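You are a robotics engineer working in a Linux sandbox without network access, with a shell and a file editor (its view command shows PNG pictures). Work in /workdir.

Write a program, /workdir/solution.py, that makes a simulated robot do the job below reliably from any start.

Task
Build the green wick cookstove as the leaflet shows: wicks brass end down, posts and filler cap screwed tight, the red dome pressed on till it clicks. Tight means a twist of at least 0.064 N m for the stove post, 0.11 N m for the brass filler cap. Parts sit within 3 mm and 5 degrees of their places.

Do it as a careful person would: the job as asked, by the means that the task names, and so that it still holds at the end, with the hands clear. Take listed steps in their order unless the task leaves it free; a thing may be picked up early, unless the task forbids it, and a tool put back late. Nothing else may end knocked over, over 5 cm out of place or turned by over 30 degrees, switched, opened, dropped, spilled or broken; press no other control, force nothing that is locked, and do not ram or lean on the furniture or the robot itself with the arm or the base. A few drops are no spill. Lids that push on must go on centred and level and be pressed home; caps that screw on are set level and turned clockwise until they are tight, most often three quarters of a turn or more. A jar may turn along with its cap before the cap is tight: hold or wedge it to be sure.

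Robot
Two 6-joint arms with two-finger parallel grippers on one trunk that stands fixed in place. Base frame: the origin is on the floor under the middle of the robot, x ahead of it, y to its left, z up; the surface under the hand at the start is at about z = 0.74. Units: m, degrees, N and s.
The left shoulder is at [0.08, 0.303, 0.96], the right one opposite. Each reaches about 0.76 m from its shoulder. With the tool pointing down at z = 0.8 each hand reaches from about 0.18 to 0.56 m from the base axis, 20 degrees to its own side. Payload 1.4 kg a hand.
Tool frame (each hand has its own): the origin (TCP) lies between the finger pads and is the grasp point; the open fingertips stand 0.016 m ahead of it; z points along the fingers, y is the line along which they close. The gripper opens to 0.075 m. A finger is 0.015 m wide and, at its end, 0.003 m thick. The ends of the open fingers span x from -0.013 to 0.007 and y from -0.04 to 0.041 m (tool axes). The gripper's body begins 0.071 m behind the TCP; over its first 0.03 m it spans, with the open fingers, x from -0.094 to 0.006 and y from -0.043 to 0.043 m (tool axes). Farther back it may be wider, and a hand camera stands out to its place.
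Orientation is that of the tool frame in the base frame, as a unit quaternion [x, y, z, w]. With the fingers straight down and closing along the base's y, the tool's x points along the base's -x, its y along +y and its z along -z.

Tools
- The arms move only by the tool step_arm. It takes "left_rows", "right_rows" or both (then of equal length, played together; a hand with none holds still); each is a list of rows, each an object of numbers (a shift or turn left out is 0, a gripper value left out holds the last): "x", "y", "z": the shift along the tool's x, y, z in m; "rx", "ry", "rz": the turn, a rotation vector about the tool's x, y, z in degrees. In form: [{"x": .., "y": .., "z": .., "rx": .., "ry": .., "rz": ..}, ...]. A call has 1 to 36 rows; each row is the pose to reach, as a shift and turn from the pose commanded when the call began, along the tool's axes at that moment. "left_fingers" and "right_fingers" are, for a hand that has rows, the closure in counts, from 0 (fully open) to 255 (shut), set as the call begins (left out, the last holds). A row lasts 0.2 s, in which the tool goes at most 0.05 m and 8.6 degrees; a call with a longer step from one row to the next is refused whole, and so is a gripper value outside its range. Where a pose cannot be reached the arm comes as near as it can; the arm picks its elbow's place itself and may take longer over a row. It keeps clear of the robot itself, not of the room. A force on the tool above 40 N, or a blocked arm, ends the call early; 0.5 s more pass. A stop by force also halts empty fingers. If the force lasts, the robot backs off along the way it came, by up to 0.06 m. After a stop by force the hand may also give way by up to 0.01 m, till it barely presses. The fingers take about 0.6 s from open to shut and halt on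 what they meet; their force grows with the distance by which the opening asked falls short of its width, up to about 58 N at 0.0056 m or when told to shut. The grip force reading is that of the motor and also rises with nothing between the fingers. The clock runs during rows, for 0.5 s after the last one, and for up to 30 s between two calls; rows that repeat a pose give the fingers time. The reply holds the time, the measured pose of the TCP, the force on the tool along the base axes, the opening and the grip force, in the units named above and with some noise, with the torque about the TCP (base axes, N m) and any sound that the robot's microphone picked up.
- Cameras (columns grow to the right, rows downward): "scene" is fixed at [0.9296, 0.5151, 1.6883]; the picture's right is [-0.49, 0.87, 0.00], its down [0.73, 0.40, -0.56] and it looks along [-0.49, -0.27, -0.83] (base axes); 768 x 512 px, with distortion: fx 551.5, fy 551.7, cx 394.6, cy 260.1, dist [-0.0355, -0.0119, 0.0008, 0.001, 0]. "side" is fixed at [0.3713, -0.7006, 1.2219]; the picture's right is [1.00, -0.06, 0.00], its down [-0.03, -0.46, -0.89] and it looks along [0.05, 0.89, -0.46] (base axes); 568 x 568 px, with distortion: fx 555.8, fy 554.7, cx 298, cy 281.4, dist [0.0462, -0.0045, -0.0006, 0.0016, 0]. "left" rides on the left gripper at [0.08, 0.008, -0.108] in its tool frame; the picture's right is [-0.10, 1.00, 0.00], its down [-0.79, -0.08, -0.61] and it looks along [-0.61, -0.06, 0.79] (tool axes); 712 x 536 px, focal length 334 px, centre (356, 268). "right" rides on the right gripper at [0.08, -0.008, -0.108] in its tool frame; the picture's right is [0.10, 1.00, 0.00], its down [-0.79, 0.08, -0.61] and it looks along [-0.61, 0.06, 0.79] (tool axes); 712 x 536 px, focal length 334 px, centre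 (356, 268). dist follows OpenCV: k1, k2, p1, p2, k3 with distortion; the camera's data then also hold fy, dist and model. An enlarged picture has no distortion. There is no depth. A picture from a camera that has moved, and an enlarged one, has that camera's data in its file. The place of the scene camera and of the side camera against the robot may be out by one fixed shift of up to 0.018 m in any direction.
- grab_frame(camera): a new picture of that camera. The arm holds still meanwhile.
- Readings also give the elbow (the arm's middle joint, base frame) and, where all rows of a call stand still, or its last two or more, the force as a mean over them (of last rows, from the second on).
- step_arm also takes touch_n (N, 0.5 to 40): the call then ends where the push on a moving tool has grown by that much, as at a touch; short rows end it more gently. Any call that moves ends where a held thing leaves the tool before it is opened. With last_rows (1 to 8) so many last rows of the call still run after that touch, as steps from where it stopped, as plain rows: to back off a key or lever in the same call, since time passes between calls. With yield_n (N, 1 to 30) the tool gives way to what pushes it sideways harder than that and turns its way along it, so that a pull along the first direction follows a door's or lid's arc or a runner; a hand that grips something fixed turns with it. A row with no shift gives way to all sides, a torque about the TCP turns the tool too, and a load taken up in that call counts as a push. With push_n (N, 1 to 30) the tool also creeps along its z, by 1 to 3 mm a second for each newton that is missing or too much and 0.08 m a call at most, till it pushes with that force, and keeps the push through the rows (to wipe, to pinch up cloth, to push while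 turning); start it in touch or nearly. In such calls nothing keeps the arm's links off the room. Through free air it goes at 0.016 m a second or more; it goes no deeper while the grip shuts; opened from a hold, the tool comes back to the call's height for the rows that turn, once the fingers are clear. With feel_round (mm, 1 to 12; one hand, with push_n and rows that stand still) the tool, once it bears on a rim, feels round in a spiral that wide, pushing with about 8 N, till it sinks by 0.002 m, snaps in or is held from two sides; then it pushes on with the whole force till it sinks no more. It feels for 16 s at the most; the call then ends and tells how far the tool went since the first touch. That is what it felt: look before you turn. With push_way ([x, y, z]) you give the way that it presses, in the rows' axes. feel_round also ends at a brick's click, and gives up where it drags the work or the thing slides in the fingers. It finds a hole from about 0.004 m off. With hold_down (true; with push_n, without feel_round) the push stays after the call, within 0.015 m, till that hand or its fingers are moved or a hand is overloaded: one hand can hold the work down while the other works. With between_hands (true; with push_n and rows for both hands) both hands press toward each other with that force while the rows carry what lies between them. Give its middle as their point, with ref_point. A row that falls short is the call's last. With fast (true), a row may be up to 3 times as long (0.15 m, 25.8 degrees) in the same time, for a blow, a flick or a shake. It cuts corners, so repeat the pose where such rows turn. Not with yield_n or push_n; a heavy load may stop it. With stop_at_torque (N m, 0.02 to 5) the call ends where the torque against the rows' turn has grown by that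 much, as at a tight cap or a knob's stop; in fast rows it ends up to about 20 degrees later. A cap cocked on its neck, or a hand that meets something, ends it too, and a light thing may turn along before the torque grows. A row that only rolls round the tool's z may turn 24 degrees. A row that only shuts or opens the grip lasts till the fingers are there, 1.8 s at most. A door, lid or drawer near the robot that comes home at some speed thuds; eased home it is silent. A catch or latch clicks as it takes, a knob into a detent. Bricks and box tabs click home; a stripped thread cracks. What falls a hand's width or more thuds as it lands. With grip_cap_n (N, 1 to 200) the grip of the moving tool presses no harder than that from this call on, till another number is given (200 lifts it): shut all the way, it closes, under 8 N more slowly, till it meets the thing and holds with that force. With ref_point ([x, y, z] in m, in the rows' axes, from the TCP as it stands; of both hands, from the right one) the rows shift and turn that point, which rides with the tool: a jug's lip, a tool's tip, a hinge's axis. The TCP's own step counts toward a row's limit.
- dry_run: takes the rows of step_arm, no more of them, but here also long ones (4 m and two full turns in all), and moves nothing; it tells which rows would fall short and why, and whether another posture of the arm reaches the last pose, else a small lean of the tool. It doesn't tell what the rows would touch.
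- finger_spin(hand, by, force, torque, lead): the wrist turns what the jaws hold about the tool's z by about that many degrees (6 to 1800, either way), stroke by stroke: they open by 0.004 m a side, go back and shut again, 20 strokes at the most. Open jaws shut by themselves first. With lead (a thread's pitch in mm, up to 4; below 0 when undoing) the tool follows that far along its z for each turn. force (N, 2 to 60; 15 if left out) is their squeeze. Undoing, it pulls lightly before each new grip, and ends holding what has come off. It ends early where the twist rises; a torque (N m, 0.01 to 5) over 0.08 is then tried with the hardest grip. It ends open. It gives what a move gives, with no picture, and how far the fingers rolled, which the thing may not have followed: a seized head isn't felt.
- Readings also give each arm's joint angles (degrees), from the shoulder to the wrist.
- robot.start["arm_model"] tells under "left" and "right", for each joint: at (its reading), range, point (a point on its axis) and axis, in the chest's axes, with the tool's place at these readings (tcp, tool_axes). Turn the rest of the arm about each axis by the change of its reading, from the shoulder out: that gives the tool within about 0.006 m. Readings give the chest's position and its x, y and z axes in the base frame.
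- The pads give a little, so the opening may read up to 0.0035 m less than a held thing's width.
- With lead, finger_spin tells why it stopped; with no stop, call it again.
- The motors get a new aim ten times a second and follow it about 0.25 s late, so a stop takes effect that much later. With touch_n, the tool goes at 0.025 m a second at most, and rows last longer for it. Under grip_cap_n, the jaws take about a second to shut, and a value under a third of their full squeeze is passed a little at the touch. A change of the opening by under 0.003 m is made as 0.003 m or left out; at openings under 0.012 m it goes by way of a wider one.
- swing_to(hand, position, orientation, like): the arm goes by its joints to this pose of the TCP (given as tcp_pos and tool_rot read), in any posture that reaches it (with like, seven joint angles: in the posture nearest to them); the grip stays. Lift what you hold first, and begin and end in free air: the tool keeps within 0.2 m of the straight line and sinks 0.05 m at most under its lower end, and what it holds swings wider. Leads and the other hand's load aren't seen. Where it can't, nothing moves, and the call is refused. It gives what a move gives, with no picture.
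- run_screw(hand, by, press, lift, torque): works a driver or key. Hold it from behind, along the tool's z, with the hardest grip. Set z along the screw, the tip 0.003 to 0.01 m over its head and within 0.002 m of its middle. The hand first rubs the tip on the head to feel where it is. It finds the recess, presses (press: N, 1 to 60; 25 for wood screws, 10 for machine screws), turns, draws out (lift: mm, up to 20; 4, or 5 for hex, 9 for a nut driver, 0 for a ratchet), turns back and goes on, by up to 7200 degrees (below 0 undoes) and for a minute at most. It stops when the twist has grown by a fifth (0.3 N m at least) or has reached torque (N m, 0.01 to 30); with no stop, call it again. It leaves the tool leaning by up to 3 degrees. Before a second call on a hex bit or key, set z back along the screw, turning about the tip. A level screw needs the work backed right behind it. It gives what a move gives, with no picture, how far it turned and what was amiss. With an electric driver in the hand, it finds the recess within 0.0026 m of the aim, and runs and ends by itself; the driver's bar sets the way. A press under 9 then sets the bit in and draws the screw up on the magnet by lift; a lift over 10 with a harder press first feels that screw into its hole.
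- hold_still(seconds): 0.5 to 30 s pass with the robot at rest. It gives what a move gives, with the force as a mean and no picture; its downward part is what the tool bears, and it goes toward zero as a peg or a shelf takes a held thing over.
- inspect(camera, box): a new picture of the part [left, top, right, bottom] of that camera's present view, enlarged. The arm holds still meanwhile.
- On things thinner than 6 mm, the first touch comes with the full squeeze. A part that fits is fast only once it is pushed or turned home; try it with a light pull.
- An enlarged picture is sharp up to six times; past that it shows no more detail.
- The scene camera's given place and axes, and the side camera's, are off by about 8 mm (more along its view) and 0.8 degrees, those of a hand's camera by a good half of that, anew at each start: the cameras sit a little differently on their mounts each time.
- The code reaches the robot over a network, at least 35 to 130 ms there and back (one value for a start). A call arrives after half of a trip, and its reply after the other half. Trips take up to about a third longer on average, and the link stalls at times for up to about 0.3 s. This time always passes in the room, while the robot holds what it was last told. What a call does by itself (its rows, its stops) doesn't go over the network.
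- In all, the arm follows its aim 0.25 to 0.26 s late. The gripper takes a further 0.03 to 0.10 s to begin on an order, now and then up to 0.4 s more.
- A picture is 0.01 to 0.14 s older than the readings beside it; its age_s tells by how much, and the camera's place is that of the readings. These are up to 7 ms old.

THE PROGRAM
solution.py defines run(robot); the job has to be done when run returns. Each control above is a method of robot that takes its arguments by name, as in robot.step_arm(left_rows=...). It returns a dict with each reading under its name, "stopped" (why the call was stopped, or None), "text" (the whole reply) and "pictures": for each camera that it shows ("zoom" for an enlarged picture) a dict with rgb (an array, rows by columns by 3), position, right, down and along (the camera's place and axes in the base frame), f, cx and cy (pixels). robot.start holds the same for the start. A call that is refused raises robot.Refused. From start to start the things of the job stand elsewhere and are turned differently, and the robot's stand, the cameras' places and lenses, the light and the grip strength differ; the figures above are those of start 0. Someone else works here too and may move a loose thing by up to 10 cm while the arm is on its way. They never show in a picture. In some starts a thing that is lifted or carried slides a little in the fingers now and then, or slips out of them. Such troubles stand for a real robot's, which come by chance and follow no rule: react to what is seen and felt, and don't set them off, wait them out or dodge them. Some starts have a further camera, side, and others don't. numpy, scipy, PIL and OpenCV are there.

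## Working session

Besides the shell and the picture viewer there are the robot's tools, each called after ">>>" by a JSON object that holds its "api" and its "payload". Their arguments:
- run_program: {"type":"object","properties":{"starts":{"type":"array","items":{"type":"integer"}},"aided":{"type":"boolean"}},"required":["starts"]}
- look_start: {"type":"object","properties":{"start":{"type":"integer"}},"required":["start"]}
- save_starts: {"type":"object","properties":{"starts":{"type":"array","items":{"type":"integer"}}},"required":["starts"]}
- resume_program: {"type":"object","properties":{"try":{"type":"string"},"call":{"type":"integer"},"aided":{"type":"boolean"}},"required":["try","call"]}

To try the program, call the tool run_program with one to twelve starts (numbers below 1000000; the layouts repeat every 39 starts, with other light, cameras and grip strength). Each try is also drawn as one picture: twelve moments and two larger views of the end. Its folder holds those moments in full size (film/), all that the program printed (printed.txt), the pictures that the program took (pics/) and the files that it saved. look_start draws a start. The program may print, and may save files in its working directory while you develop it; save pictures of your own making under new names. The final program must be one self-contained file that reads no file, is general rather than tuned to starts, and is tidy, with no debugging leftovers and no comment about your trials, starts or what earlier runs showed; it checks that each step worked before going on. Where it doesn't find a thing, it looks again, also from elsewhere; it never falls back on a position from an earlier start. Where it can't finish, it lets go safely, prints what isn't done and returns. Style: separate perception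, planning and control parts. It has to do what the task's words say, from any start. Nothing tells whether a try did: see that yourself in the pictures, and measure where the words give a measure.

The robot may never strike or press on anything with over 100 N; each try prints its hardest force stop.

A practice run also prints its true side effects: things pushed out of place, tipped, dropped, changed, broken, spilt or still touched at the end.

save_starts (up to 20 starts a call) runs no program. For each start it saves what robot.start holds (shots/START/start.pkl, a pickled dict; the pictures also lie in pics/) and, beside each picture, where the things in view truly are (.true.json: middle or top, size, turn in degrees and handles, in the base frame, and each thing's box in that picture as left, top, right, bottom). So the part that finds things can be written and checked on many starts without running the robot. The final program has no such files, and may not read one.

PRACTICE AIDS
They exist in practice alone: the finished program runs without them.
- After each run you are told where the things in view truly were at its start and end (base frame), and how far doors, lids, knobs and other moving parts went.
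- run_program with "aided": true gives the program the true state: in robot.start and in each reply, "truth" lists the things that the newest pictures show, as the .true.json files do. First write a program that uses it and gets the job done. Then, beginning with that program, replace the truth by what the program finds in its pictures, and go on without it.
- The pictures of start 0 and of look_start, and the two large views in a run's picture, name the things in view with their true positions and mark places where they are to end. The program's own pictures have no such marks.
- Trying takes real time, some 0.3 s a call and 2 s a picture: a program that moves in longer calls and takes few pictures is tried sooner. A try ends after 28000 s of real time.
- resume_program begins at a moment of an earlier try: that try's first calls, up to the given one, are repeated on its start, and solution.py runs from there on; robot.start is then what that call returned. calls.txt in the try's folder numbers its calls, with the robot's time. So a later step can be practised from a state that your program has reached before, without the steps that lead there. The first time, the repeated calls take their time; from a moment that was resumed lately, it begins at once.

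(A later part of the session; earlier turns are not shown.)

```bash
cd /workdir && cat src/job.py; awk '$1>=160' runs/041_start211/dev.txt | cut -c1-220 | tail -130
```

```text
from fitter import *
from contextlib import suppress


class Job:
    """Builds the stove in the leaflet's order."""
    AWKWARD = 3.0

    def __init__(self, robot):
        self.cell = Cell(robot)
        self.fitter = Fitter(self.cell)
        self.seats, self.done = {}, []

    def free_seats(self, model):
        return [seat for seat in self.seats[model] if not any(part.seat is seat for part in self.cell.things(model))]

    def next_pair(self, model):
        """The next part of that kind and its seat: the part nearest to the arm on its side, and the seat farthest from it."""
        parts = [part for part in self.cell.things(model) if part not in self.done]
        shoulder = min((arm.kin.base for arm in self.cell.arms), key=lambda base: np.linalg.norm(base - parts[0].pose[:3, 3]))
        away = lambda frame: np.linalg.norm((frame.pose[:3, 3] - shoulder)[:2])
        return min(parts, key=away), max(self.free_seats(model), key=away)

    def to_do(self):
        every = [model for model, (places, _, _) in ASSEMBLY.items() for _ in places]
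        return every[len(self.done):]

    def stopover(self, part, spots, onward=lambda spot: 0.0):
        """The best of the spots to set a part down at, counting the onward cost from there, or None."""
        best = np.inf, None
        for spot in spots:
            if best[0] > 1.5:
                best = min(best, (self.fitter.plan(part, spot)[0] + onward(spot), spot), key=lambda option: option[0])
        return best[1]

    def clear_away(self, part, trail):
        """Moves a small part off the tank's trail."""
        seat = self.seats[part.model][0]
        spot = self.stopover(part, self.cell.layout.spots(part, trail[-1] @ seat.local, seat.rise, trail))
        if spot is None:
            raise Trouble(f'there is no room for the {part.model.name}')
        debug('STAGE', part.model.name, spot.pose[:2, 3])
        self.fitter.move(part, spot)

    def draw_near(self, thing):
        """Tows the thing once, if that helps, or first clears a small part out of its way. Tells whether there was anything to do."""
        tow = self.cell.layout.tow(thing, self.cell.reaches)
        if tow is not None and tow.swept:
            self.clear_away(tow.swept[0], tow.poses)
        elif tow is not None:
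            debug('TOW', thing.model.name, tow.side, np.round(tow.grip.spots[0][:2]), round(np.degrees(np.arccos(-tow.hold[2, 2]))), [(t[:2, 3], round(bearing(t[:3, 0]))) for t in (tow.poses[0], tow.poses[-1])])
            self.fitter.tow(thing, tow)
        return tow is not None

    def arrange(self):
        """Brings the tank to where the arms work well on it."""
        tank = self.cell.tank
        for _ in range(10):
            if not self.fitter.persist(tank, lambda: self.draw_near(tank)):
                break

    def tow_ring(self):
        """Tows the pot ring nearer while it is awkward to take and there is a way to do so."""
        ring = self.cell.things(RING)[0]
        for _ in range(3):
            if self.fitter.plan(ring, self.seats[RING][0])[0] < self.AWKWARD or not self.fitter.persist(ring, lambda: self.draw_near(ring)):
                break

    def fetch(self, part, seat):
        """Brings a part nearer if it is awkward to take to its seat in one go. A post stops over on another stud."""
        direct = self.fitter.plan(part, seat)[0]
        if direct > self.AWKWARD and part.model is not WICK:
            onward = lambda spot: self.fitter.plan(part, seat, spot)[0]
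            spots = self.free_seats(POST) if part.model is POST else self.cell.layout.spots(part, seat.pose, seat.rise)
            spot = self.stopover(part, spots, onward)
            if spot is not None and onward(spot) < direct - 1.5:
                debug('STAGE', part.model.name, spot.pose[:2, 3])
                self.fitter.move(part, spot)

    def if_possible(self, step, *arguments):
        """Does a step that only makes the job easier. If it fails, the job goes on without it."""
        try:
            step(*arguments)
        except Trouble:
            self.clear_hands()

    def assemble(self):
        for model in self.to_do():
            debug('checkpoint', model.name, self)
            if model in (POST, RING):
                self.if_possible(self.tow_ring)
            part, seat = self.next_pair(model)
            self.if_possible(self.fetch, part, seat)
            self.fitter.fit(part, seat)
            self.done.append(part)
            debug('truth', model.name)

    def set_aside(self, arm):
        """Puts down what the hand still holds: where it was taken from, or on a free spot of the table."""
        part = arm.load
        for seat in [part.seat] + self.cell.layout.spots(part, part.pose, 0.03):
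            with suppress(Trouble):
                if arm.load is part:
                    self.fitter.place(arm, seat)

    def clear_hands(self):
        """Leaves both hands empty, open and clear of the work."""
        for arm in self.cell.arms:
            if arm.load is not None and arm.load.model is not TANK and arm.holds():
                self.set_aside(arm)
            with suppress(Trouble):
                if arm.grip is not None:
                    arm.open(arm.grip.opening)
                    arm.lift(0.05)
                self.cell.park(arm)

    def run(self):
        try:
            self.cell.survey()
            self.seats = {model: seats_on(self.cell.tank, model) for model in ASSEMBLY}
            debug('checkpoint', 'arrange', self)
            self.if_possible(self.arrange)
            self.assemble()
        except Exception as trouble:
            debug('exception', trouble)
            print(f'Stopped because {trouble}. Not done:', ', '.join(model.name for model in self.to_do()))
        self.clear_hands()


def run(robot):
    Job(robot).run()
[125 42 294] drop 2.4 miss [ 1.35 -0.58 -0.53 -0.19  0.09] F [0.6 0.7 6.9] w19.5  
[129 43 299] obs red dome R f1177 0.87/0.91 n185 [ 2.43  0.87  0.47 -0.02 -0.13  0.03]
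[129 43 299] obs red dome L f1627 0.89/0.90 n125 [ 2.45 -0.49 -0.02 -0.22 -0.13  0.1 ]
[129 43 299] SEATED red dome True [ 1.24 -0.03  0.21]
[129 44 300] STAGE filler cap [ 0.45 -0.07]
[129 44 300] PLAN filler cap right 0.4 16 30
[132 44 309] obs filler cap R f1657 0.83/0.91 n171 [ 1.25 -2.27 -0.07 -0.05 -0.16 -0.02]
[134 45 312] obs filler cap R f1662 0.81/0.87 n207 [ 0.56 -1.02 -0.23 -0.29  0.18 -0.04]
[141 45 319] at grip w35.5 F [ 0.1 -1.4 -0.1] T [-0.02 -0.02  0.03] [-0.54 -0.51 -0.42 -0.11  0.14  0.04]  
[142 45 321] gripped w27.0 F [-0.6 -0.2 -0.5] T [ 0.01  0.   -0.05] [-0.54 -0.61 -0.42 -0.11  0.14  0.04]  
[144 45 325] obs filler cap own f1672 0.91/0.92 n129 [-0.01 -0.15  0.23  0.43 -0.46 -0.01]
[144 45 325] held [ 0.64  0.54  0.6   0.54 -0.61 -0.05]
[148 46 335] obs filler cap own f900 0.96/0.96 n70 [-0.07 -0.02  0.04 -0.07  0.39 -0.  ]
[148 46 335] obs filler cap L f1251 0.77/0.76 n50 [ 0.3  -1.56 -2.03 -0.65 -0.51 -0.06]
[149 46 337] drop 6.3 miss [-0.35  0.31 54.09  0.15  0.37] F [ 0.3 -0.2  0.9] w27.0  
[150 46 340] drop 33.1 miss [-0.44  0.1  19.62 -0.11  0.03] F [-1.5 -0.3  0.3] w27.0  
[151 46 342] drop 7.6 miss [-0.28  0.9  11.86 -0.11  0.03] F [ 0.7 -0.3  0.2] w27.0  
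[152 46 344] drop 4.9 miss [-0.49  0.28  6.18  0.13  0.01] F [-3.  -1.7 -0.4] w27.0  
[155 46 349] obs filler cap own f1162 0.91/0.92 n91 [-0.19 -0.08  0.13  0.27  0.16  0.  ]
[155 46 349] obs filler cap L f1627 0.91/0.92 n63 [-0.97 -0.56  0.93 -0.92 -0.52 -0.09]
[156 46 350] drop 2.4 miss [-0.5  -0.36  5.63 -0.02  0.29] F [-0.6  0.3  1.2] w27.0  
[157 46 352] drop 2.4 miss [-0.15 -0.77  2.55  0.07  0.13] F [ 0.5 -0.2  0.4] w27.0  
[158 46 353] drop 2.4 miss [ 0.65 -1.22  0.18  0.07  0.13] F [-0.5  0.  -0.4] w27.0  
[159 46 354] drop 2.4 miss [ 0.05 -0.56 -1.92  0.06  0.13] F [-2.2 -1.7  2.4] w27.0  
[160 46 356] drop 2.4 miss [-0.14 -0.21 -2.31  0.03 -0.  ] F [-0.3 -0.2  9.6] w27.0  
[161 46 358] obs filler cap own f1116 0.90/0.90 n87 [-0.04  0.03  0.03  0.34  0.46 -0.  ]
[161 46 358] on thread? miss [ 0.13 -0.54 -1.99  0.39 -0.25] F [-0.3 -0.2  9.6] w27.0  
[166 46 364] obs filler cap R f1251 0.85/0.90 n142 [ 1.06 -0.78 -0.2  -0.22  0.05  0.  ]
[166 46 364] obs filler cap L f1662 0.85/0.89 n92 [ 1.09 -0.1  -0.32  0.23  0.22  0.06]
[166 46 364] SEATED filler cap True [ 0.8  -0.03  0.22]
[166 47 365] TOW tank left [ 76. -44.] 39 [(array([0.66, 0.09]), -89), (array([0.51, 0.09]), -146)]
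[169 48 374] obs tank L f567 0.80/0.81 n854 [ 1.38  0.67  0.85  0.11 -0.05  0.  ]
[172 48 379] obs tank L f554 0.78/0.80 n720 [-1.72  1.4   0.53  0.08 -0.03  0.26]
[176 48 383] at grip w19.0 F [-3.4  2.8  0.4] T [ 0.01 -0.01  0.03] [-0.3   0.31 -0.25  0.16  0.16  0.18]  
[177 48 385] gripped w5.0 F [ 1.  -0.6  2.1] T [0.02 0.02 0.04] [ 0.33  0.14 -0.76 -0.17 -0.11  0.06]  
[178 48 394] towed w5.0 F [ 4.9 -1.9 -0.1] T [-0.01  0.12  0.03] [ 2.41 -1.31 -1.69 -0.06 -0.26  1.25]  
[183 50 404] search tank 0.47 0.79 (514 98) | 0.15 0.19 (545 61)
[183 50 404] FOUND AGAIN tank [513.89  98.45 740.  ] [0. 0. 1.] [513.37  89.55]
[183 50 404] TOWED [-7.99 -5.01  0.    0.    0.    5.  ] [0.51 0.1 ] -141
[183 52 406] TOW tank left [-76. -44.] 23 [(array([0.51, 0.1 ]), -141), (array([0.52, 0.07]), -159)]
[185 52 412] obs tank L f562 0.77/0.79 n789 [ 0.75  2.51  0.51 -0.07 -0.03 -0.33]
[187 53 416] obs tank L f501 0.78/0.79 n737 [ 0.78 -0.06 -0.35 -0.02 -0.02 -0.18]
[190 53 419] at grip w19.0 F [-0.9 -0.4  0.6] T [-0.02  0.01 -0.02] [-0.63 -0.26  0.27 -0.22 -0.1  -0.01]  
[191 53 421] gripped w5.0 F [-2.7  0.5  1.5] T [-0.01 -0.05 -0.01] [-0.54 -0.48  0.28 -0.13 -0.12 -0.07]  
[192 53 424] towed w5.0 F [-3.1  3.3 -1.2] T [-0.1  -0.01  0.02] [ 1.45 -0.05  0.94  0.32 -0.07  0.57]  
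[197 56 435] search tank 0.47 0.80 (529 72) | 0.18 0.73 (530 72) | 0.17 0.18 (579 37)
[197 56 435] FOUND AGAIN tank [529.43  72.46 740.  ] [0. 0. 1.] [526.47  72.24]
[197 56 435] TOWED [-5.91  3.45  0.    0.    0.    3.41] [0.53 0.07] -155
[197 58 437] TOW tank left [80. 46.] 19 [(array([0.53, 0.07]), -155), (array([0.52, 0.07]), -162)]
[199 58 445] obs tank L f578 0.76/0.77 n795 [ 0.97  1.21  0.39 -0.08 -0.15  0.01]
[201 58 448] obs tank L f506 0.78/0.80 n667 [-0.59 -0.13 -0.65 -0.04 -0.01 -0.02]
[204 58 451] at grip w26.0 F [-0.6  1.2  1. ] T [ 0.07 -0.04 -0.02] [ 0.3   0.02  0.19  0.03  0.02 -0.01]  
[205 58 453] gripped w11.5 F [-2.1  0.3  1.2] T [0.01 0.   0.02] [-0.   -0.47  0.06 -0.29  0.12 -0.01]  
[206 58 455] towed w11.5 F [ 4.6 -1.4  3.2] T [0.04 0.   0.06] [ 5.6  -3.96  0.03 -0.69 -1.2   1.07]  
[211 60 464] search tank 0.44 0.79 (523 70)
[211 60 464] FOUND AGAIN tank [523.19  70.24 740.  ] [0. 0. 1.] [526.39  65.55]
[211 60 464] TOWED [-5.18  0.76  0.    0.    0.    3.18] [0.52 0.07] -159
CHECKPOINT red dome 211
[211 62 466] PLAN red dome right 0.55 20 20
[213 62 473] obs red dome R f1672 0.86/0.88 n253 [ 0.92 -0.87 -0.74 -0.04 -0.14 -0.02]
[215 62 476] obs red dome R f1672 0.87/0.87 n278 [ 0.6  -0.49  0.05 -0.06  0.02 -0.04]
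[218 62 479] at grip w34.0 F [-3.  -2.2  0.2] T [ 0.01  0.   -0.01] [ 0.72  0.12 -0.72  0.12 -0.3  -0.12]  
[219 62 481] gripped w19.5 F [1.3 0.3 1. ] T [0.01 0.02 0.01] [ 0.43 -0.52 -1.91  0.09 -0.31 -0.13]  
[221 63 485] obs red dome own f1662 0.88/0.88 n191 [-0.43 -0.95  0.21 -0.16  0.24 -0.01]
[221 63 485] held [-0.97 -0.55  1.96 -0.35  0.5   0.12]
[226 64 503] obs tank R f583 0.78/0.80 n532 [ 0.51  0.42  0.38 -0.02 -0.11  0.01]
[226 64 503] obs tank L f760 0.79/0.79 n901 [-0.07 -1.48  0.12 -0.15 -0.1   0.21]
[226 64 503] obs red dome own f583 0.90/0.90 n65 [-0.71 -0.78  0.42 -0.62  0.6   0.  ]
[226 64 503] obs red dome L f760 0.94/0.95 n19 [ 1.25 -0.81  0.51  0.97 -1.1  -0.02]
[227 64 507] drop 32.3 miss [-3.   -0.73 27.93  0.37  0.25] F [1.2 1.  0. ] w19.5  
[228 64 508] drop 6.9 miss [-1.42 -1.49 19.76  0.39  0.04] F [ 1.4  1.6 -1. ] w19.5  
[229 64 509] drop 3.8 miss [-0.66 -0.65 17.46  0.21  0.11] F [-1.9 -1.   0.3] w19.5  
[231 64 512] obs tank R f1133 0.96/0.93 n22 [ 1.09  0.62  0.12  0.05 -0.17 -0.04]
[231 64 512] obs tank L f1672 0.78/0.80 n322 [-0.09 -0.16  0.04 -0.04  0.04 -0.08]
[231 65 512] obs red dome own f1133 0.90/0.90 n130 [ 0.17  0.05 -0.17  0.34 -0.29 -0.  ]
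[231 65 512] obs red dome L f1672 0.96/0.95 n40 [-0.2  -0.51  0.26  0.13 -0.08 -0.01]
[232 65 514] drop 2.4 miss [ 0.42  0.29 15.47 -0.39 -0.65] F [-0.8 -1.1  0.5] w19.5  
[233 65 515] drop 2.4 miss [ 0.02  0.73 12.25 -0.07 -0.07] F [-1.8 -1.   0.4] w19.5  
[234 65 516] drop 2.4 miss [ 0.08  0.09  9.86  0.07 -0.09] F [-2.1 -1.8 -0.2] w19.5  
[235 65 517] drop 2.4 miss [-0.13  0.23  8.76  0.1   0.05] F [-1.4 -1.  -0.4] w19.5  
[236 65 518] drop 2.4 miss [ 0.25  0.23  7.36  0.15 -0.03] F [-0.5  0.7  5.9] w19.5  
[237 65 520] obs tank R f1066 0.92/0.91 n10 [ 1.01  0.31 -0.43  0.08 -0.13  0.02]
[237 65 520] obs red dome own f1066 0.90/0.90 n123 [-0.02  0.15 -0.91 -0.16  0.18 -0.  ]
[238 65 523] drop 0.0 miss [ 0.92  0.1   5.98  0.3  -0.05] F [-1.6 -1.2 -0.8] w19.5  
[239 65 524] drop 4.0 miss [0.11 0.01 2.58 0.25 0.03] F [ 1.2  1.  -0.4] w19.5  
[240 65 526] drop 1.5 miss [-0.01  0.02  0.59 -0.09 -0.17] F [1.  1.3 3.8] w19.5  
[241 65 529] f9 miss [-0.19 -0.96 -1.71  0.16 -0.02] F [-1.5 -0.9 13.2] w19.5  
[242 65 531] f15 miss [-1.87 -0.45 -4.23  0.41  0.16] F [-2.1 -2.9 20.7] w19.5  ['heard: snap']
[248 65 540] obs tank R f1226 0.00/nan n0 [0. 0. 0. 0. 0. 0.]
[248 65 540] obs tank L f1672 0.79/0.81 n322 [ 0.16  0.39 -0.01  0.04 -0.03  0.02]
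[248 65 540] obs red dome R f1226 0.91/0.91 n197 [ 1.22  0.67  0.51  0.23 -0.18  0.01]
[248 65 540] obs red dome L f1672 0.90/0.91 n97 [ 0.2  -0.62 -0.62 -0.48  0.33  0.03]
[248 65 540] SEATED red dome True [ 0.09 -0.16  0.28]
CHECKPOINT filler cap 248
[248 66 541] PLAN filler cap left 1.26 24 -30
[251 67 548] obs filler cap L f1657 0.80/0.88 n180 [ 0.27 -0.91 -0.1   0.82 -0.6  -0.02]
[253 67 551] obs filler cap L f1672 0.78/0.86 n208 [-0.36  0.12 -0.53  0.    0.7  -0.03]
[256 67 554] at grip w35.5 F [-0.4  1.4  0.1] T [ 0.   -0.01  0.03] [-0.29  0.54 -1.02  0.2   0.15  0.26]  
[257 67 557] gripped w27.0 F [-0.4 -1.  -0.4] T [ 0.01 -0.01  0.02] [ 0.21  0.26 -1.93  0.04  0.07  0.01]  
[259 67 561] obs filler cap own f1662 0.87/0.88 n130 [ 0.57  0.18  1.6  -0.88 -0.48  0.03]
[259 67 561] held [ 0.54 -0.19  3.41 -0.92 -0.55  0.03]
[259 67 561] TROUBLE the filler cap cannot be put down as it is held
[261 67 567] TROUBLE the filler cap cannot be put down as it is held
[263 67 572] TROUBLE the filler cap cannot be put down as it is held
[265 67 577] TROUBLE the filler cap cannot be put down as it is held
[267 67 580] TROUBLE the filler cap cannot be put down as it is held
[269 67 583] TROUBLE the filler cap cannot be put down as it is held
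[271 67 587] EXCEPTION Traceback (most recent call last):
  File "solution.py", line 2704, in run
    self.assemble()
    ~~~~~~~~~~~~~^^
  File "solution.py", line 2675, in assemble
    self.fitter.fit(part, seat)
    ~~~~~~~~~~~~~~~^^^^^^^^^^^^
  File "solution.py", line 2583, in fit
    self.persist(part, attempt, [seat])
    ~~~~~~~~~~~~^^^^^^^^^^^^^^^^^^^^^^^
  File "solution.py", line 2502, in persist
    return action()
  File "solution.py", line 2579, in attempt
    self.bring(part, seat)
    ~~~~~~~~~~^^^^^^^^^^^^
  File "solution.py", line 2520, in bring
    self.place(arm, part.seat)
    ~~~~~~~~~~^^^^^^^^^^^^^^^^
  File "solution.py", line 2430, in place
    turn = self.line_up(arm, seat)
  File "solution.py", line 2307, in line_up
    raise Trouble(f'the {arm.load.model.name} cannot be put down as it is held')
<run_path>.Trouble: the filler cap cannot be put down as it is held
```

```bash
cd /workdir && cat t84.py; cat src/routes.py src/arm.py src/room.py
```

```text
import os,sys; os.chdir('/tmp'); sys.path.insert(0,'/workdir')
import types,pickle,numpy as np
src=open('/workdir/runs/039_start148/solution.py').read(); S=types.ModuleType('<run_path>'); sys.modules['<run_path>']=S; exec(compile(src,'sol','exec'),S.__dict__); globals().update({k:v for k,v in S.__dict__.items() if k[0]!='_'})
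job,part,seat=restore('/workdir/runs/039_start148/ck_2220.pkl'); c=job.cell
for o in c.eyes.things: print(o.model.name,(o.pose[:3,3]*1e3).round(1),o.pose[:3,2].round(3),round(bearing(o.pose[:3,0])),o.parent and type(o.parent).__name__)
print(job.fitter.plan(part,seat)[0])
for a in c.arms: print(a.tool.lasting,a.tool.passing,a.tool.shift*1e3)
from eyes import *


class Mover:
    """An arm as the planner sees it: its opening and the balls of what it carries, in the tool's axes."""
    CRUISE = 0.125

    def __init__(self, tool, width, load=None):
        self.tool, self.kin, self.width, self.load = tool, tool.kin, width, load

    def stretch(self, t, margin=3.0):
        """How much more the arm could stretch at this pose (m); below 0 where it cannot take the pose."""
        (q, slack), camera = self.kin.inverse(t), apply(t, CAMERA)
        clear_of_trunk = np.linalg.norm((camera - self.kin.base)[:2]) > 0.1 + margin / 100 and camera[0] > 0.09 + margin / 50
        if slack < 0 or not clear_of_trunk:
            return -1.0
        read, read_slack = self.kin.inverse(pose(-self.tool.shift) @ t)
        read -= self.tool.lasting
        inside = np.all(np.minimum(q + 2, read) > self.kin.LOW + margin) and np.all(np.maximum(q - 2, read) < self.kin.HIGH - margin)
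        return slack - 1.6 * max(0.0, slack - read_slack) if inside and abs(q[0]) < 100 and q[2] < 150 else -1.0

    def clearance(self, room, t):
        least = room.clearance(arm_balls(self.kin, t, self.width))
        return least if self.load is None else min(least, room.clearance(carry_balls(t, self.load)))

    def passes(self, room, poses, gap, slack=0.001):
        return all(self.stretch(t) > slack for t in poses) and all(self.clearance(room, t) > gap for t in poses)

    def sweep(self, a, b):
        """Poses from a to b that swing round the shoulder."""
        spoke_a, spoke_b = a[:3, 3] - self.kin.base, b[:3, 3] - self.kin.base
        about = lambda degrees: pose(self.kin.base) @ pose(axes=rot_z(degrees)) @ pose(-self.kin.base)
        swing = wrap(bearing(spoke_b) - bearing(spoke_a))
        back = about(-swing) @ b
        count = int(max(np.linalg.norm(spoke_b - spoke_a) / 0.02, np.degrees(np.linalg.norm(offset(a, back)[3:])) / 5)) + 1
        return [about(swing * share) @ blend(a, back, share) for share in np.arange(1, count + 1) / count]

    def drawn_in(self, t, height, pull):
        """The pose lifted to that height and drawn toward the shoulder, at least by pull and as far as reach demands."""
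        inward = unit((self.kin.base - t[:3, 3]) * [1, 1, 0])
        poses = [pose(inward * d) @ raised(t, max(0.0, height - t[2, 3])) for d in pull + np.arange(0, 0.2, 0.01)]
        t = next((p for p in poses if self.kin.inverse(p)[1] > 0.008 + max(0.0, 1.6 * inward @ self.tool.shift)), poses[0])
        bent = max(0.0, self.tool.reading(t)[3] - 78) * (self.load is None)
        return t @ pose(axes=rot([0, -np.radians(bent), 0]))

    def column(self, t, height):
        """The highest pose within reach straight above t, up to that height."""
        rises = itertools.takewhile(lambda h: self.stretch(raised(t, h), 1.0) > 0.003, np.arange(0.005, height - t[2, 3], 0.005))
        return raised(t, max(rises, default=0.0))

    def way_out(self, room, t, height):
        """Poses that lead the open fingers up to that height, and backward as far as reach demands and the room allows."""
        back, poses = pose(0.01 * unit(t[:3, 0] * [1, 1, 0])), [self.column(t, height)]
        while poses[-1][2, 3] < height - 0.008 and len(poses) < 8 and self.passes(room, [back @ poses[-1]], 3 * MM):
            poses.append(self.column(back @ poses[-1], height))
        return poses

    def through(self, stops):
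        return [t for a, b in zip(stops, stops[1:]) if not np.allclose(a, b) for t in self.sweep(a, b)] or stops[-1:]

    def detour(self, start, goal, free):
        """Grows trees of random moves from both ends till a free move joins them. Returns the poses on that way, or None."""
        random, trees = np.random.default_rng(0), ([[start]], [[goal]])
        for k in range(900):
            near, far = trees[k % 2], trees[1 - k % 2]
            path = near[random.integers(len(near))]
            shift, (turn, nod) = random.normal([0, 0, 0.015], 0.04), random.normal(0, [14, 0.12])
            t = pose(path[-1][:3, 3] + shift, rot_z(turn) @ path[-1][:3, :3] @ rot([0, nod, 0]))
            if free(self.sweep(path[-1], t)):
                near.append(path + [t])
                other = min(far, key=lambda p: np.linalg.norm((p[-1] - t)[:3, 3]))
                if free(self.sweep(t, other[-1])):
                    rest, stops = (near[-1] + other[::-1])[::-1 if k % 2 else 1][1:], [start]
                    while rest:
                        far = next((i for i in range(len(rest) - 1, 0, -1) if free(self.sweep(stops[-1], rest[i]))), 0)
                        stops, rest = stops + [rest[far]], rest[far + 1:]
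                    return self.through(stops)
        return None

    def route(self, room, start, goal, wander=False):
        """Poses that lead from start to goal clear of everything, or None: up, across and down, or else by any detour."""
        ends = [(t[:3, 3], self.clearance(room, t)) for t in (start, goal)]
        if ends[1][1] <= 0 or self.stretch(goal, 0) <= 0:
            return None

        def free(poses, gap):
            needed = lambda t: min(gap, *(least - 0.001 + 0.1 * np.linalg.norm(t[:3, 3] - at) for at, least in ends))
            return all(self.stretch(t, 0) > 0 for t in poses) and all(self.clearance(room, t) >= needed(t) for t in poses)

        if wander:
            return self.detour(start, goal, lambda poses: free(poses, 0.005))
        heights = min(start[2, 3], goal[2, 3]) + np.arange(0, 0.32, 0.03)
        if np.linalg.norm((goal - start)[:2, 3]) > 0.06:
            cruise = TABLE + self.CRUISE + (0 if self.load is None else -np.min(self.load[:, :3] @ goal[2, :3]))
            heights = sorted(heights, key=lambda h: h - cruise if h > cruise else 1 + cruise - h)
        for gap, pull, height in itertools.product((0.015, 0.007), (0.0, 0.06, 0.14), heights):
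            poses = self.through([start, self.column(start, height), self.drawn_in(start, height, pull),
                                  self.drawn_in(goal, height, pull), self.column(goal, height), goal])
            if free(poses, gap):
                return poses
        return None

    def vantages(self, room, point, distance, lean=25, veer=0):
        """Tool poses whose camera shows the point in front of the fingers, those nearest to the wish first."""
        toward = bearing(point - self.kin.base)
        wishes = itertools.product(distance * np.array([1, 1.2, 1.45, 1.8, 2.3]), range(-5, 66, 10), range(-90, 91, 15), (20, 12, 28))
        cost = lambda w: abs(np.log(w[0] / distance)) * 3 + abs(w[1] - lean) / 25 + abs(w[2] - veer) / 35 + abs(w[3] - 20) / 12
        for far, leaning, veering, early in sorted(wishes, key=cost):
            axes = tool_axes(toward + veering, leaning)
            ray = tool_axes(toward + veering, leaning + CAMERA_PITCH - early)[:, 2]
            t = pose(point - far * ray - axes @ CAMERA, axes)
            if self.passes(room, [t], 0.025, 0.006):
                yield t
from staging import *


class Trouble(Exception):
    """A step cannot be done as things stand."""


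class Arm:
    """Moves one arm. Poses are where the tool truly is, as far as that is known, unless they are called commands."""
    OPEN = 0.075
    STIFFNESS = np.array([300.0, 240.0, 200.0, 35.0, 14.0, 9.0])

    def __init__(self, robot, side, belief):
        self.robot, self.side, self.belief, self.kin = robot, side, belief, Kinematics(side)
        self.mount, self.lens = self.kin.camera_mount(), Picture(robot.start['pictures'][side])
        start = self.lens.given @ inv(self.mount)
        hanging = pose(start[:3, 3], tool_axes(0, 0))
        self.command = hanging if np.linalg.norm(offset(start, hanging)) < np.radians(1.5) else start
        self.tool = Tool(self.kin, self.kin.inverse(start)[0])
        belief.enrol(self.tool, self.tool.covariance())
        self.camera = belief.enrol(Frame(self.mount, self.tool), spread(4.5, 0.4))
        self.load = self.grip = self.watching = None
        self.rested = True
        self.take(robot.start)

    def take(self, reply):
        value = lambda name: reply[f'{self.side}_{name}']
        self.reads(pose(value('tcp_pos'), self.kin.forward(self.kin.from_readings(value('joint angles')))[:3, :3]))
        self.width, self.force, self.torque = value('grip_width'), np.array(value('wrist_force')), np.array(value('ft_torque'))
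        self.stopped, self.text = reply.get('stopped'), reply.get('text', '')

    def reads(self, t):
        self.read = t
        self.belief.moved(self.tool, self.kin.inverse(t)[0])

    @property
    def pose(self):
        return self.tool.pose

    def mover(self, width=None, load=None):
        return Mover(self.tool, self.width if width is None else width, load)

    def as_read(self, t):
        """The pose that the readings give when the tool truly is at t."""
        return self.kin.forward(self.tool.reading(t))

    def play(self, commands, opening=None, **options):
        """One call that takes the tool through these commands. Tells whether it ran to its end."""
        steps = [offset(self.command, t) * [1, 1, 1, *np.degrees([1, 1, 1])] for t in commands]
        options[f'{self.side}_rows'] = [dict(zip(('x', 'y', 'z', 'rx', 'ry', 'rz'), map(float, step))) for step in steps]
        if opening is not None:
            options[f'{self.side}_fingers'] = int(round(255 * (1 - min(opening, self.OPEN) / self.OPEN)))
        try:
            self.take(self.robot.step_arm(**options))
        except self.robot.Refused as refusal:
            raise Trouble(f'the {self.side} arm refused a move ({refusal})')
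        whole = not self.stopped and 'out of reach' not in self.text
        self.rested = len(commands) > 3 and all(np.allclose(t, commands[-1]) for t in commands[-4:])
        self.command = commands[-1] if whole else self.read
        if self.load is not None and not self.holds():
            raise Trouble(f'the {self.load.model.name} slipped out of the fingers')
        return whole

    def holds(self):
        """Whether the fingers stand as far apart as they should in their grip. On a thin wall they may read as shut."""
        return self.grip.thickness - 0.0042 < self.width < self.grip.thickness + 0.0035 and 'left the tool' not in self.text

    def follow(self, commands, pace=0.046, swing=8.2, rest=0, opening=None, **options):
        """Goes along the commands in rows of at most that many metres and degrees, and slowly where the joints' errors change."""
        stops = [self.command] + list(commands)
        steps = [offset(a, b) for a, b in zip(stops, stops[1:])]
        drifts = np.abs(np.diff([self.tool.drift(self.kin.inverse(t)[0]) for t in stops], axis=0)).max(axis=1)
        marks = np.cumsum([0] + [max(np.linalg.norm(step[:3]) / pace, np.degrees(np.linalg.norm(step[3:])) / swing, drift, 1e-6)
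                                 for step, drift in zip(steps, drifts)])
        count = int(np.ceil(marks[-1]))
        places = np.interp(marks[-1] * np.arange(1, count + 1) / count, marks, np.arange(len(stops)))
        rows = [blend(stops[k], stops[k + 1], place - k) for place in places for k in [min(int(place), len(steps) - 1)]] + stops[-1:] * rest
        return all(self.play(rows[k:k + 36], opening, **options) for k in range(0, len(rows), 36))

    def go(self, *targets, **options):
        return self.follow([self.as_read(t) for t in targets], **options)

    def shift(self, a, b):
        """The command that moves the joints as they differ between poses a and b."""
        return self.kin.forward(self.kin.inverse(self.command)[0] + self.tool.reading(b) - self.tool.reading(a))

    def creep(self, aim, target, pace=0.004, **options):
        """Goes on from the last aim to the target and makes up most of what it fell short by."""
        start = blend(aim, self.pose, 0.65)
        return self.follow([self.shift(start, blend(start, target, share)) for share in (0.25, 0.5, 0.75, 1)], pace, **options)

    def descend(self, drop, *plumbs, pace=0.006):
        """Goes down by drop and meanwhile most of the way to each of the plumbs, which are poses at the present height."""
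        now = self.pose
        stops = [blend(now, plumb, 0.65) for plumb in plumbs]
        return self.follow([self.shift(now, raised(t, -drop * (k + 1) / len(stops))) for k, t in enumerate(stops)], pace)

    def lift(self, height, pace=0.01):
        """Goes straight up by that much, or as far as the arm reaches."""
        return self.creep(self.pose, self.mover().column(self.pose, self.pose[2, 3] + height + 0.003), pace)

    def settle(self, target, point=(0, 0, 0), within=0.5 * MM, tries=8):
        """Works the tool against the joints' friction till that point of it is where the target has it."""
        for _ in range(tries):
            miss = apply(target, point) - apply(self.pose, point)
            if np.hypot(*miss[:2]) < within and abs(miss[2]) < 2 * within:
                return True
            self.play([blend(self.command, self.shift(self.pose, target), 0.8)])
        return False

    def loaded(self, t, point, force):
        """The command under which the tool, held at t, puts that force on a point in the base frame."""
        points, axes, _ = self.kin.frames(self.kin.inverse(t)[0])
        return self.kin.forward(self.tool.reading(t) + np.degrees(np.cross(axes, point - points) @ force / self.STIFFNESS))

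    def shut(self, grip, harder=1.0):
        """Takes that grip. Tells whether the fingers met what they should."""
        self.grip = grip
        self.play([self.command] * 4, 0.0, grip_cap_n=grip.force * harder)
        return self.holds()

    def let_go(self):
        """Takes the load to stay where it is."""
        if self.load is not None and self.load.parent is self.tool:
            self.belief.attach(self.load, None)
        self.load = None

    def open(self, opening):
        self.let_go()
        self.grip = None
        self.play([self.command], opening, grip_cap_n=200)

    def picture(self, box=None):
        """The hand camera's picture. A stretched arm is first given time to come to rest."""
        if not self.rested and self.tool.q[2] < 50:
            self.play([self.command] * 4)
        picture = take_picture(self.robot, self.side, box)
        self.reads(picture.given @ inv(self.mount))
        return picture
from parts import *
import itertools


def balls_along(corners, radius, gap):
    """Balls (x, y, z, radius) along a chain of corners, all in mm."""
    corners = np.array(corners, float)
    points = [np.linspace(a, b, int(np.linalg.norm(b - a) / gap) + 2) for a, b in zip(corners, corners[1:])]
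    return np.c_[np.concatenate(points), np.full(sum(map(len, points)), radius)] * MM


@lru_cache(maxsize=None)
def finger_balls(width):
    """Balls that outline the fingers, in the tool's axes, for an opening in whole mm."""
    chains = [([(7, 0, -13), (7, 0, 16), (-5, 0, 16), (-15, 0, 6), (-28, 0, -13)], 3), ([(7, 6.5, -13), (7, 2, 16), (-5, 2, 16), (-28, 4, -13)], 3),
              ([(7, 0, -13), (7, 0, -66)], 7), ([(7, 6.5, -13), (7, 16, -35), (7, 34, -66)], 7),
              ([(-28, 2, -13), (-36, 2, -25), (-80, 5, -66)], 7), ([(-10, 6, -13), (-20, 13, -35), (-45, 28, -66)], 7)]
    one = np.concatenate([balls_along(corners, 0, gap) for corners, gap in chains]) + [0, width * MM / 2, 0, 0]
    return np.r_[one, one * [1, -1, 1, 1]]


def body_balls():
    """Balls that outline the gripper's rail, motor and camera, in the tool's axes."""
    chains = [balls_along([(-2, -62, z), (-2, 62, z), (-86, 45, z), (-86, -45, z), (-2, -62, z)], 9, 12) for z in (-74, -93)]
    chains += [balls_along([(-44, 0, -95), (-44, 0, -170)], 34, 20), balls_along([(-10, 0, -128), (80, 0, -128)], 12, 14)]
    return np.concatenate(chains + [balls_along([(90, -8, -121), (90, 8, -121)], 24, 20)])


BODY_BALLS = body_balls()
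TRUNK = [bulk(0, 820, 895, (35, 0), half=(125, 425)), bulk(45, 895, 1800, (-40, 0))] + [bulk(62, 895, 1020, (60, y)) for y in (-300, 300)]


def carry_balls(t, balls):
    return np.c_[apply(t, balls[:, :3]), balls[:, 3]]


@lru_cache(maxsize=None)
def skin(model):
    """Balls that outline a thing, in its own axes."""
    rings = []
    for x, y, half_x, half_y, _, radius, low, high, turn in model.bulks:
        count = 4 * int(radius / 0.0064 + 1)
        around = np.array([polar(1, a) for a in (np.arange(count) + 0.5) * 360 / count])
        outline = (around * radius + np.sign(around) * (half_x, half_y)) @ rot([0, 0, turn])[:2, :2].T + (x, y)
        rings += [np.c_[outline, np.full(len(outline), z), np.zeros(len(outline))] for z in np.linspace(low, high, int((high - low) / 0.02) + 2)]
    return np.concatenate(rings)


def outline(thing):
    return apply(thing.pose, skin(thing.model)[:, :3])


def arm_balls(kin, t, width):
    """Balls that outline the hand, the wrist and the forearm when the tool is at t."""
    elbow, pitch, yaw = kin.frames(kin.inverse(t)[0])[0][2:5]
    links = np.r_[np.linspace(elbow, pitch, 7), np.linspace(pitch, yaw, 3)]
    return np.r_[carry_balls(t, np.r_[finger_balls(int(np.ceil(width / MM))), BODY_BALLS]), np.c_[links, np.full(len(links), 0.045)]]


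def arm_bulks(kin, t, width):
    """The room that is left to an arm: some way round it, and all above it."""
    return np.array([bulk(17 + 1.3 * r, z - r - 30, 2e3, (x, y)) for x, y, z, r in arm_balls(kin, t, width)[::5] / MM])


def bulks_at(model, t):
    """The room that a thing takes at pose t."""
    if t[2, 2] < 0.9:
        (x, y, z), axis, radius = apply(t, model.middle) / MM, t[:3, :3] @ model.middle / MM, model.radius / MM
        return bulk(radius, z - abs(axis[2]) - radius, z + abs(axis[2]) + radius, (x, y), half=(np.hypot(*axis[:2]), 0), turn=bearing(axis))[None]
    bulks = model.bulks.copy()
    bulks[:, :2] = apply(t, np.c_[bulks[:, :2], np.zeros(len(bulks))])[:, :2]
    bulks[:, 6:8] += t[2, 3]
    bulks[:, 8] += np.radians(bearing(t[:3, 0]))
    return bulks


def gaps(bulks, balls):
    """The distance from each ball to the nearest of the bulks."""
    x, y, half_x, half_y, bore, radius, floor, top, turn = bulks.T[:, :, None]
    dx, dy, c, s = balls[:, 0] - x, balls[:, 1] - y, np.cos(turn), np.sin(turn)
    out = np.hypot(np.maximum(np.abs(c * dx + s * dy) - half_x, 0), np.maximum(np.abs(c * dy - s * dx) - half_y, 0))
    side, over = np.maximum(out - radius, bore - out), np.maximum(floor - balls[:, 2], balls[:, 2] - top)
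    distance = np.hypot(np.maximum(side, 0), np.maximum(over, 0)) + np.minimum(np.maximum(side, over), 0)
    return distance.min(axis=0, initial=1.0) - balls[:, 3]


class Room:
    """The table and whatever stands on it."""
    FAR = 0.05

    def __init__(self, many):
        self.bulks = np.concatenate([np.zeros((0, 9))] + list(many))
        self.extent = np.hypot(self.bulks[:, 2], self.bulks[:, 3]) + self.bulks[:, 5]

    def clearance(self, balls, table=True):
        low, high = (balls[:, :3] - balls[:, 3:]).min(axis=0) - self.FAR, (balls[:, :3] + balls[:, 3:]).max(axis=0) + self.FAR
        near = np.all((self.bulks[:, :2] + self.extent[:, None] > low[:2]) & (self.bulks[:, :2] - self.extent[:, None] < high[:2]), axis=1)
        least = min(self.FAR, low[2] + self.FAR - TABLE) if table else self.FAR
        bulks = self.bulks[near & (self.bulks[:, 7] > low[2])]
        return gaps(bulks, balls[balls[:, 2] - balls[:, 3] < bulks[:, 7].max(initial=0) + self.FAR]).min(initial=least)
```

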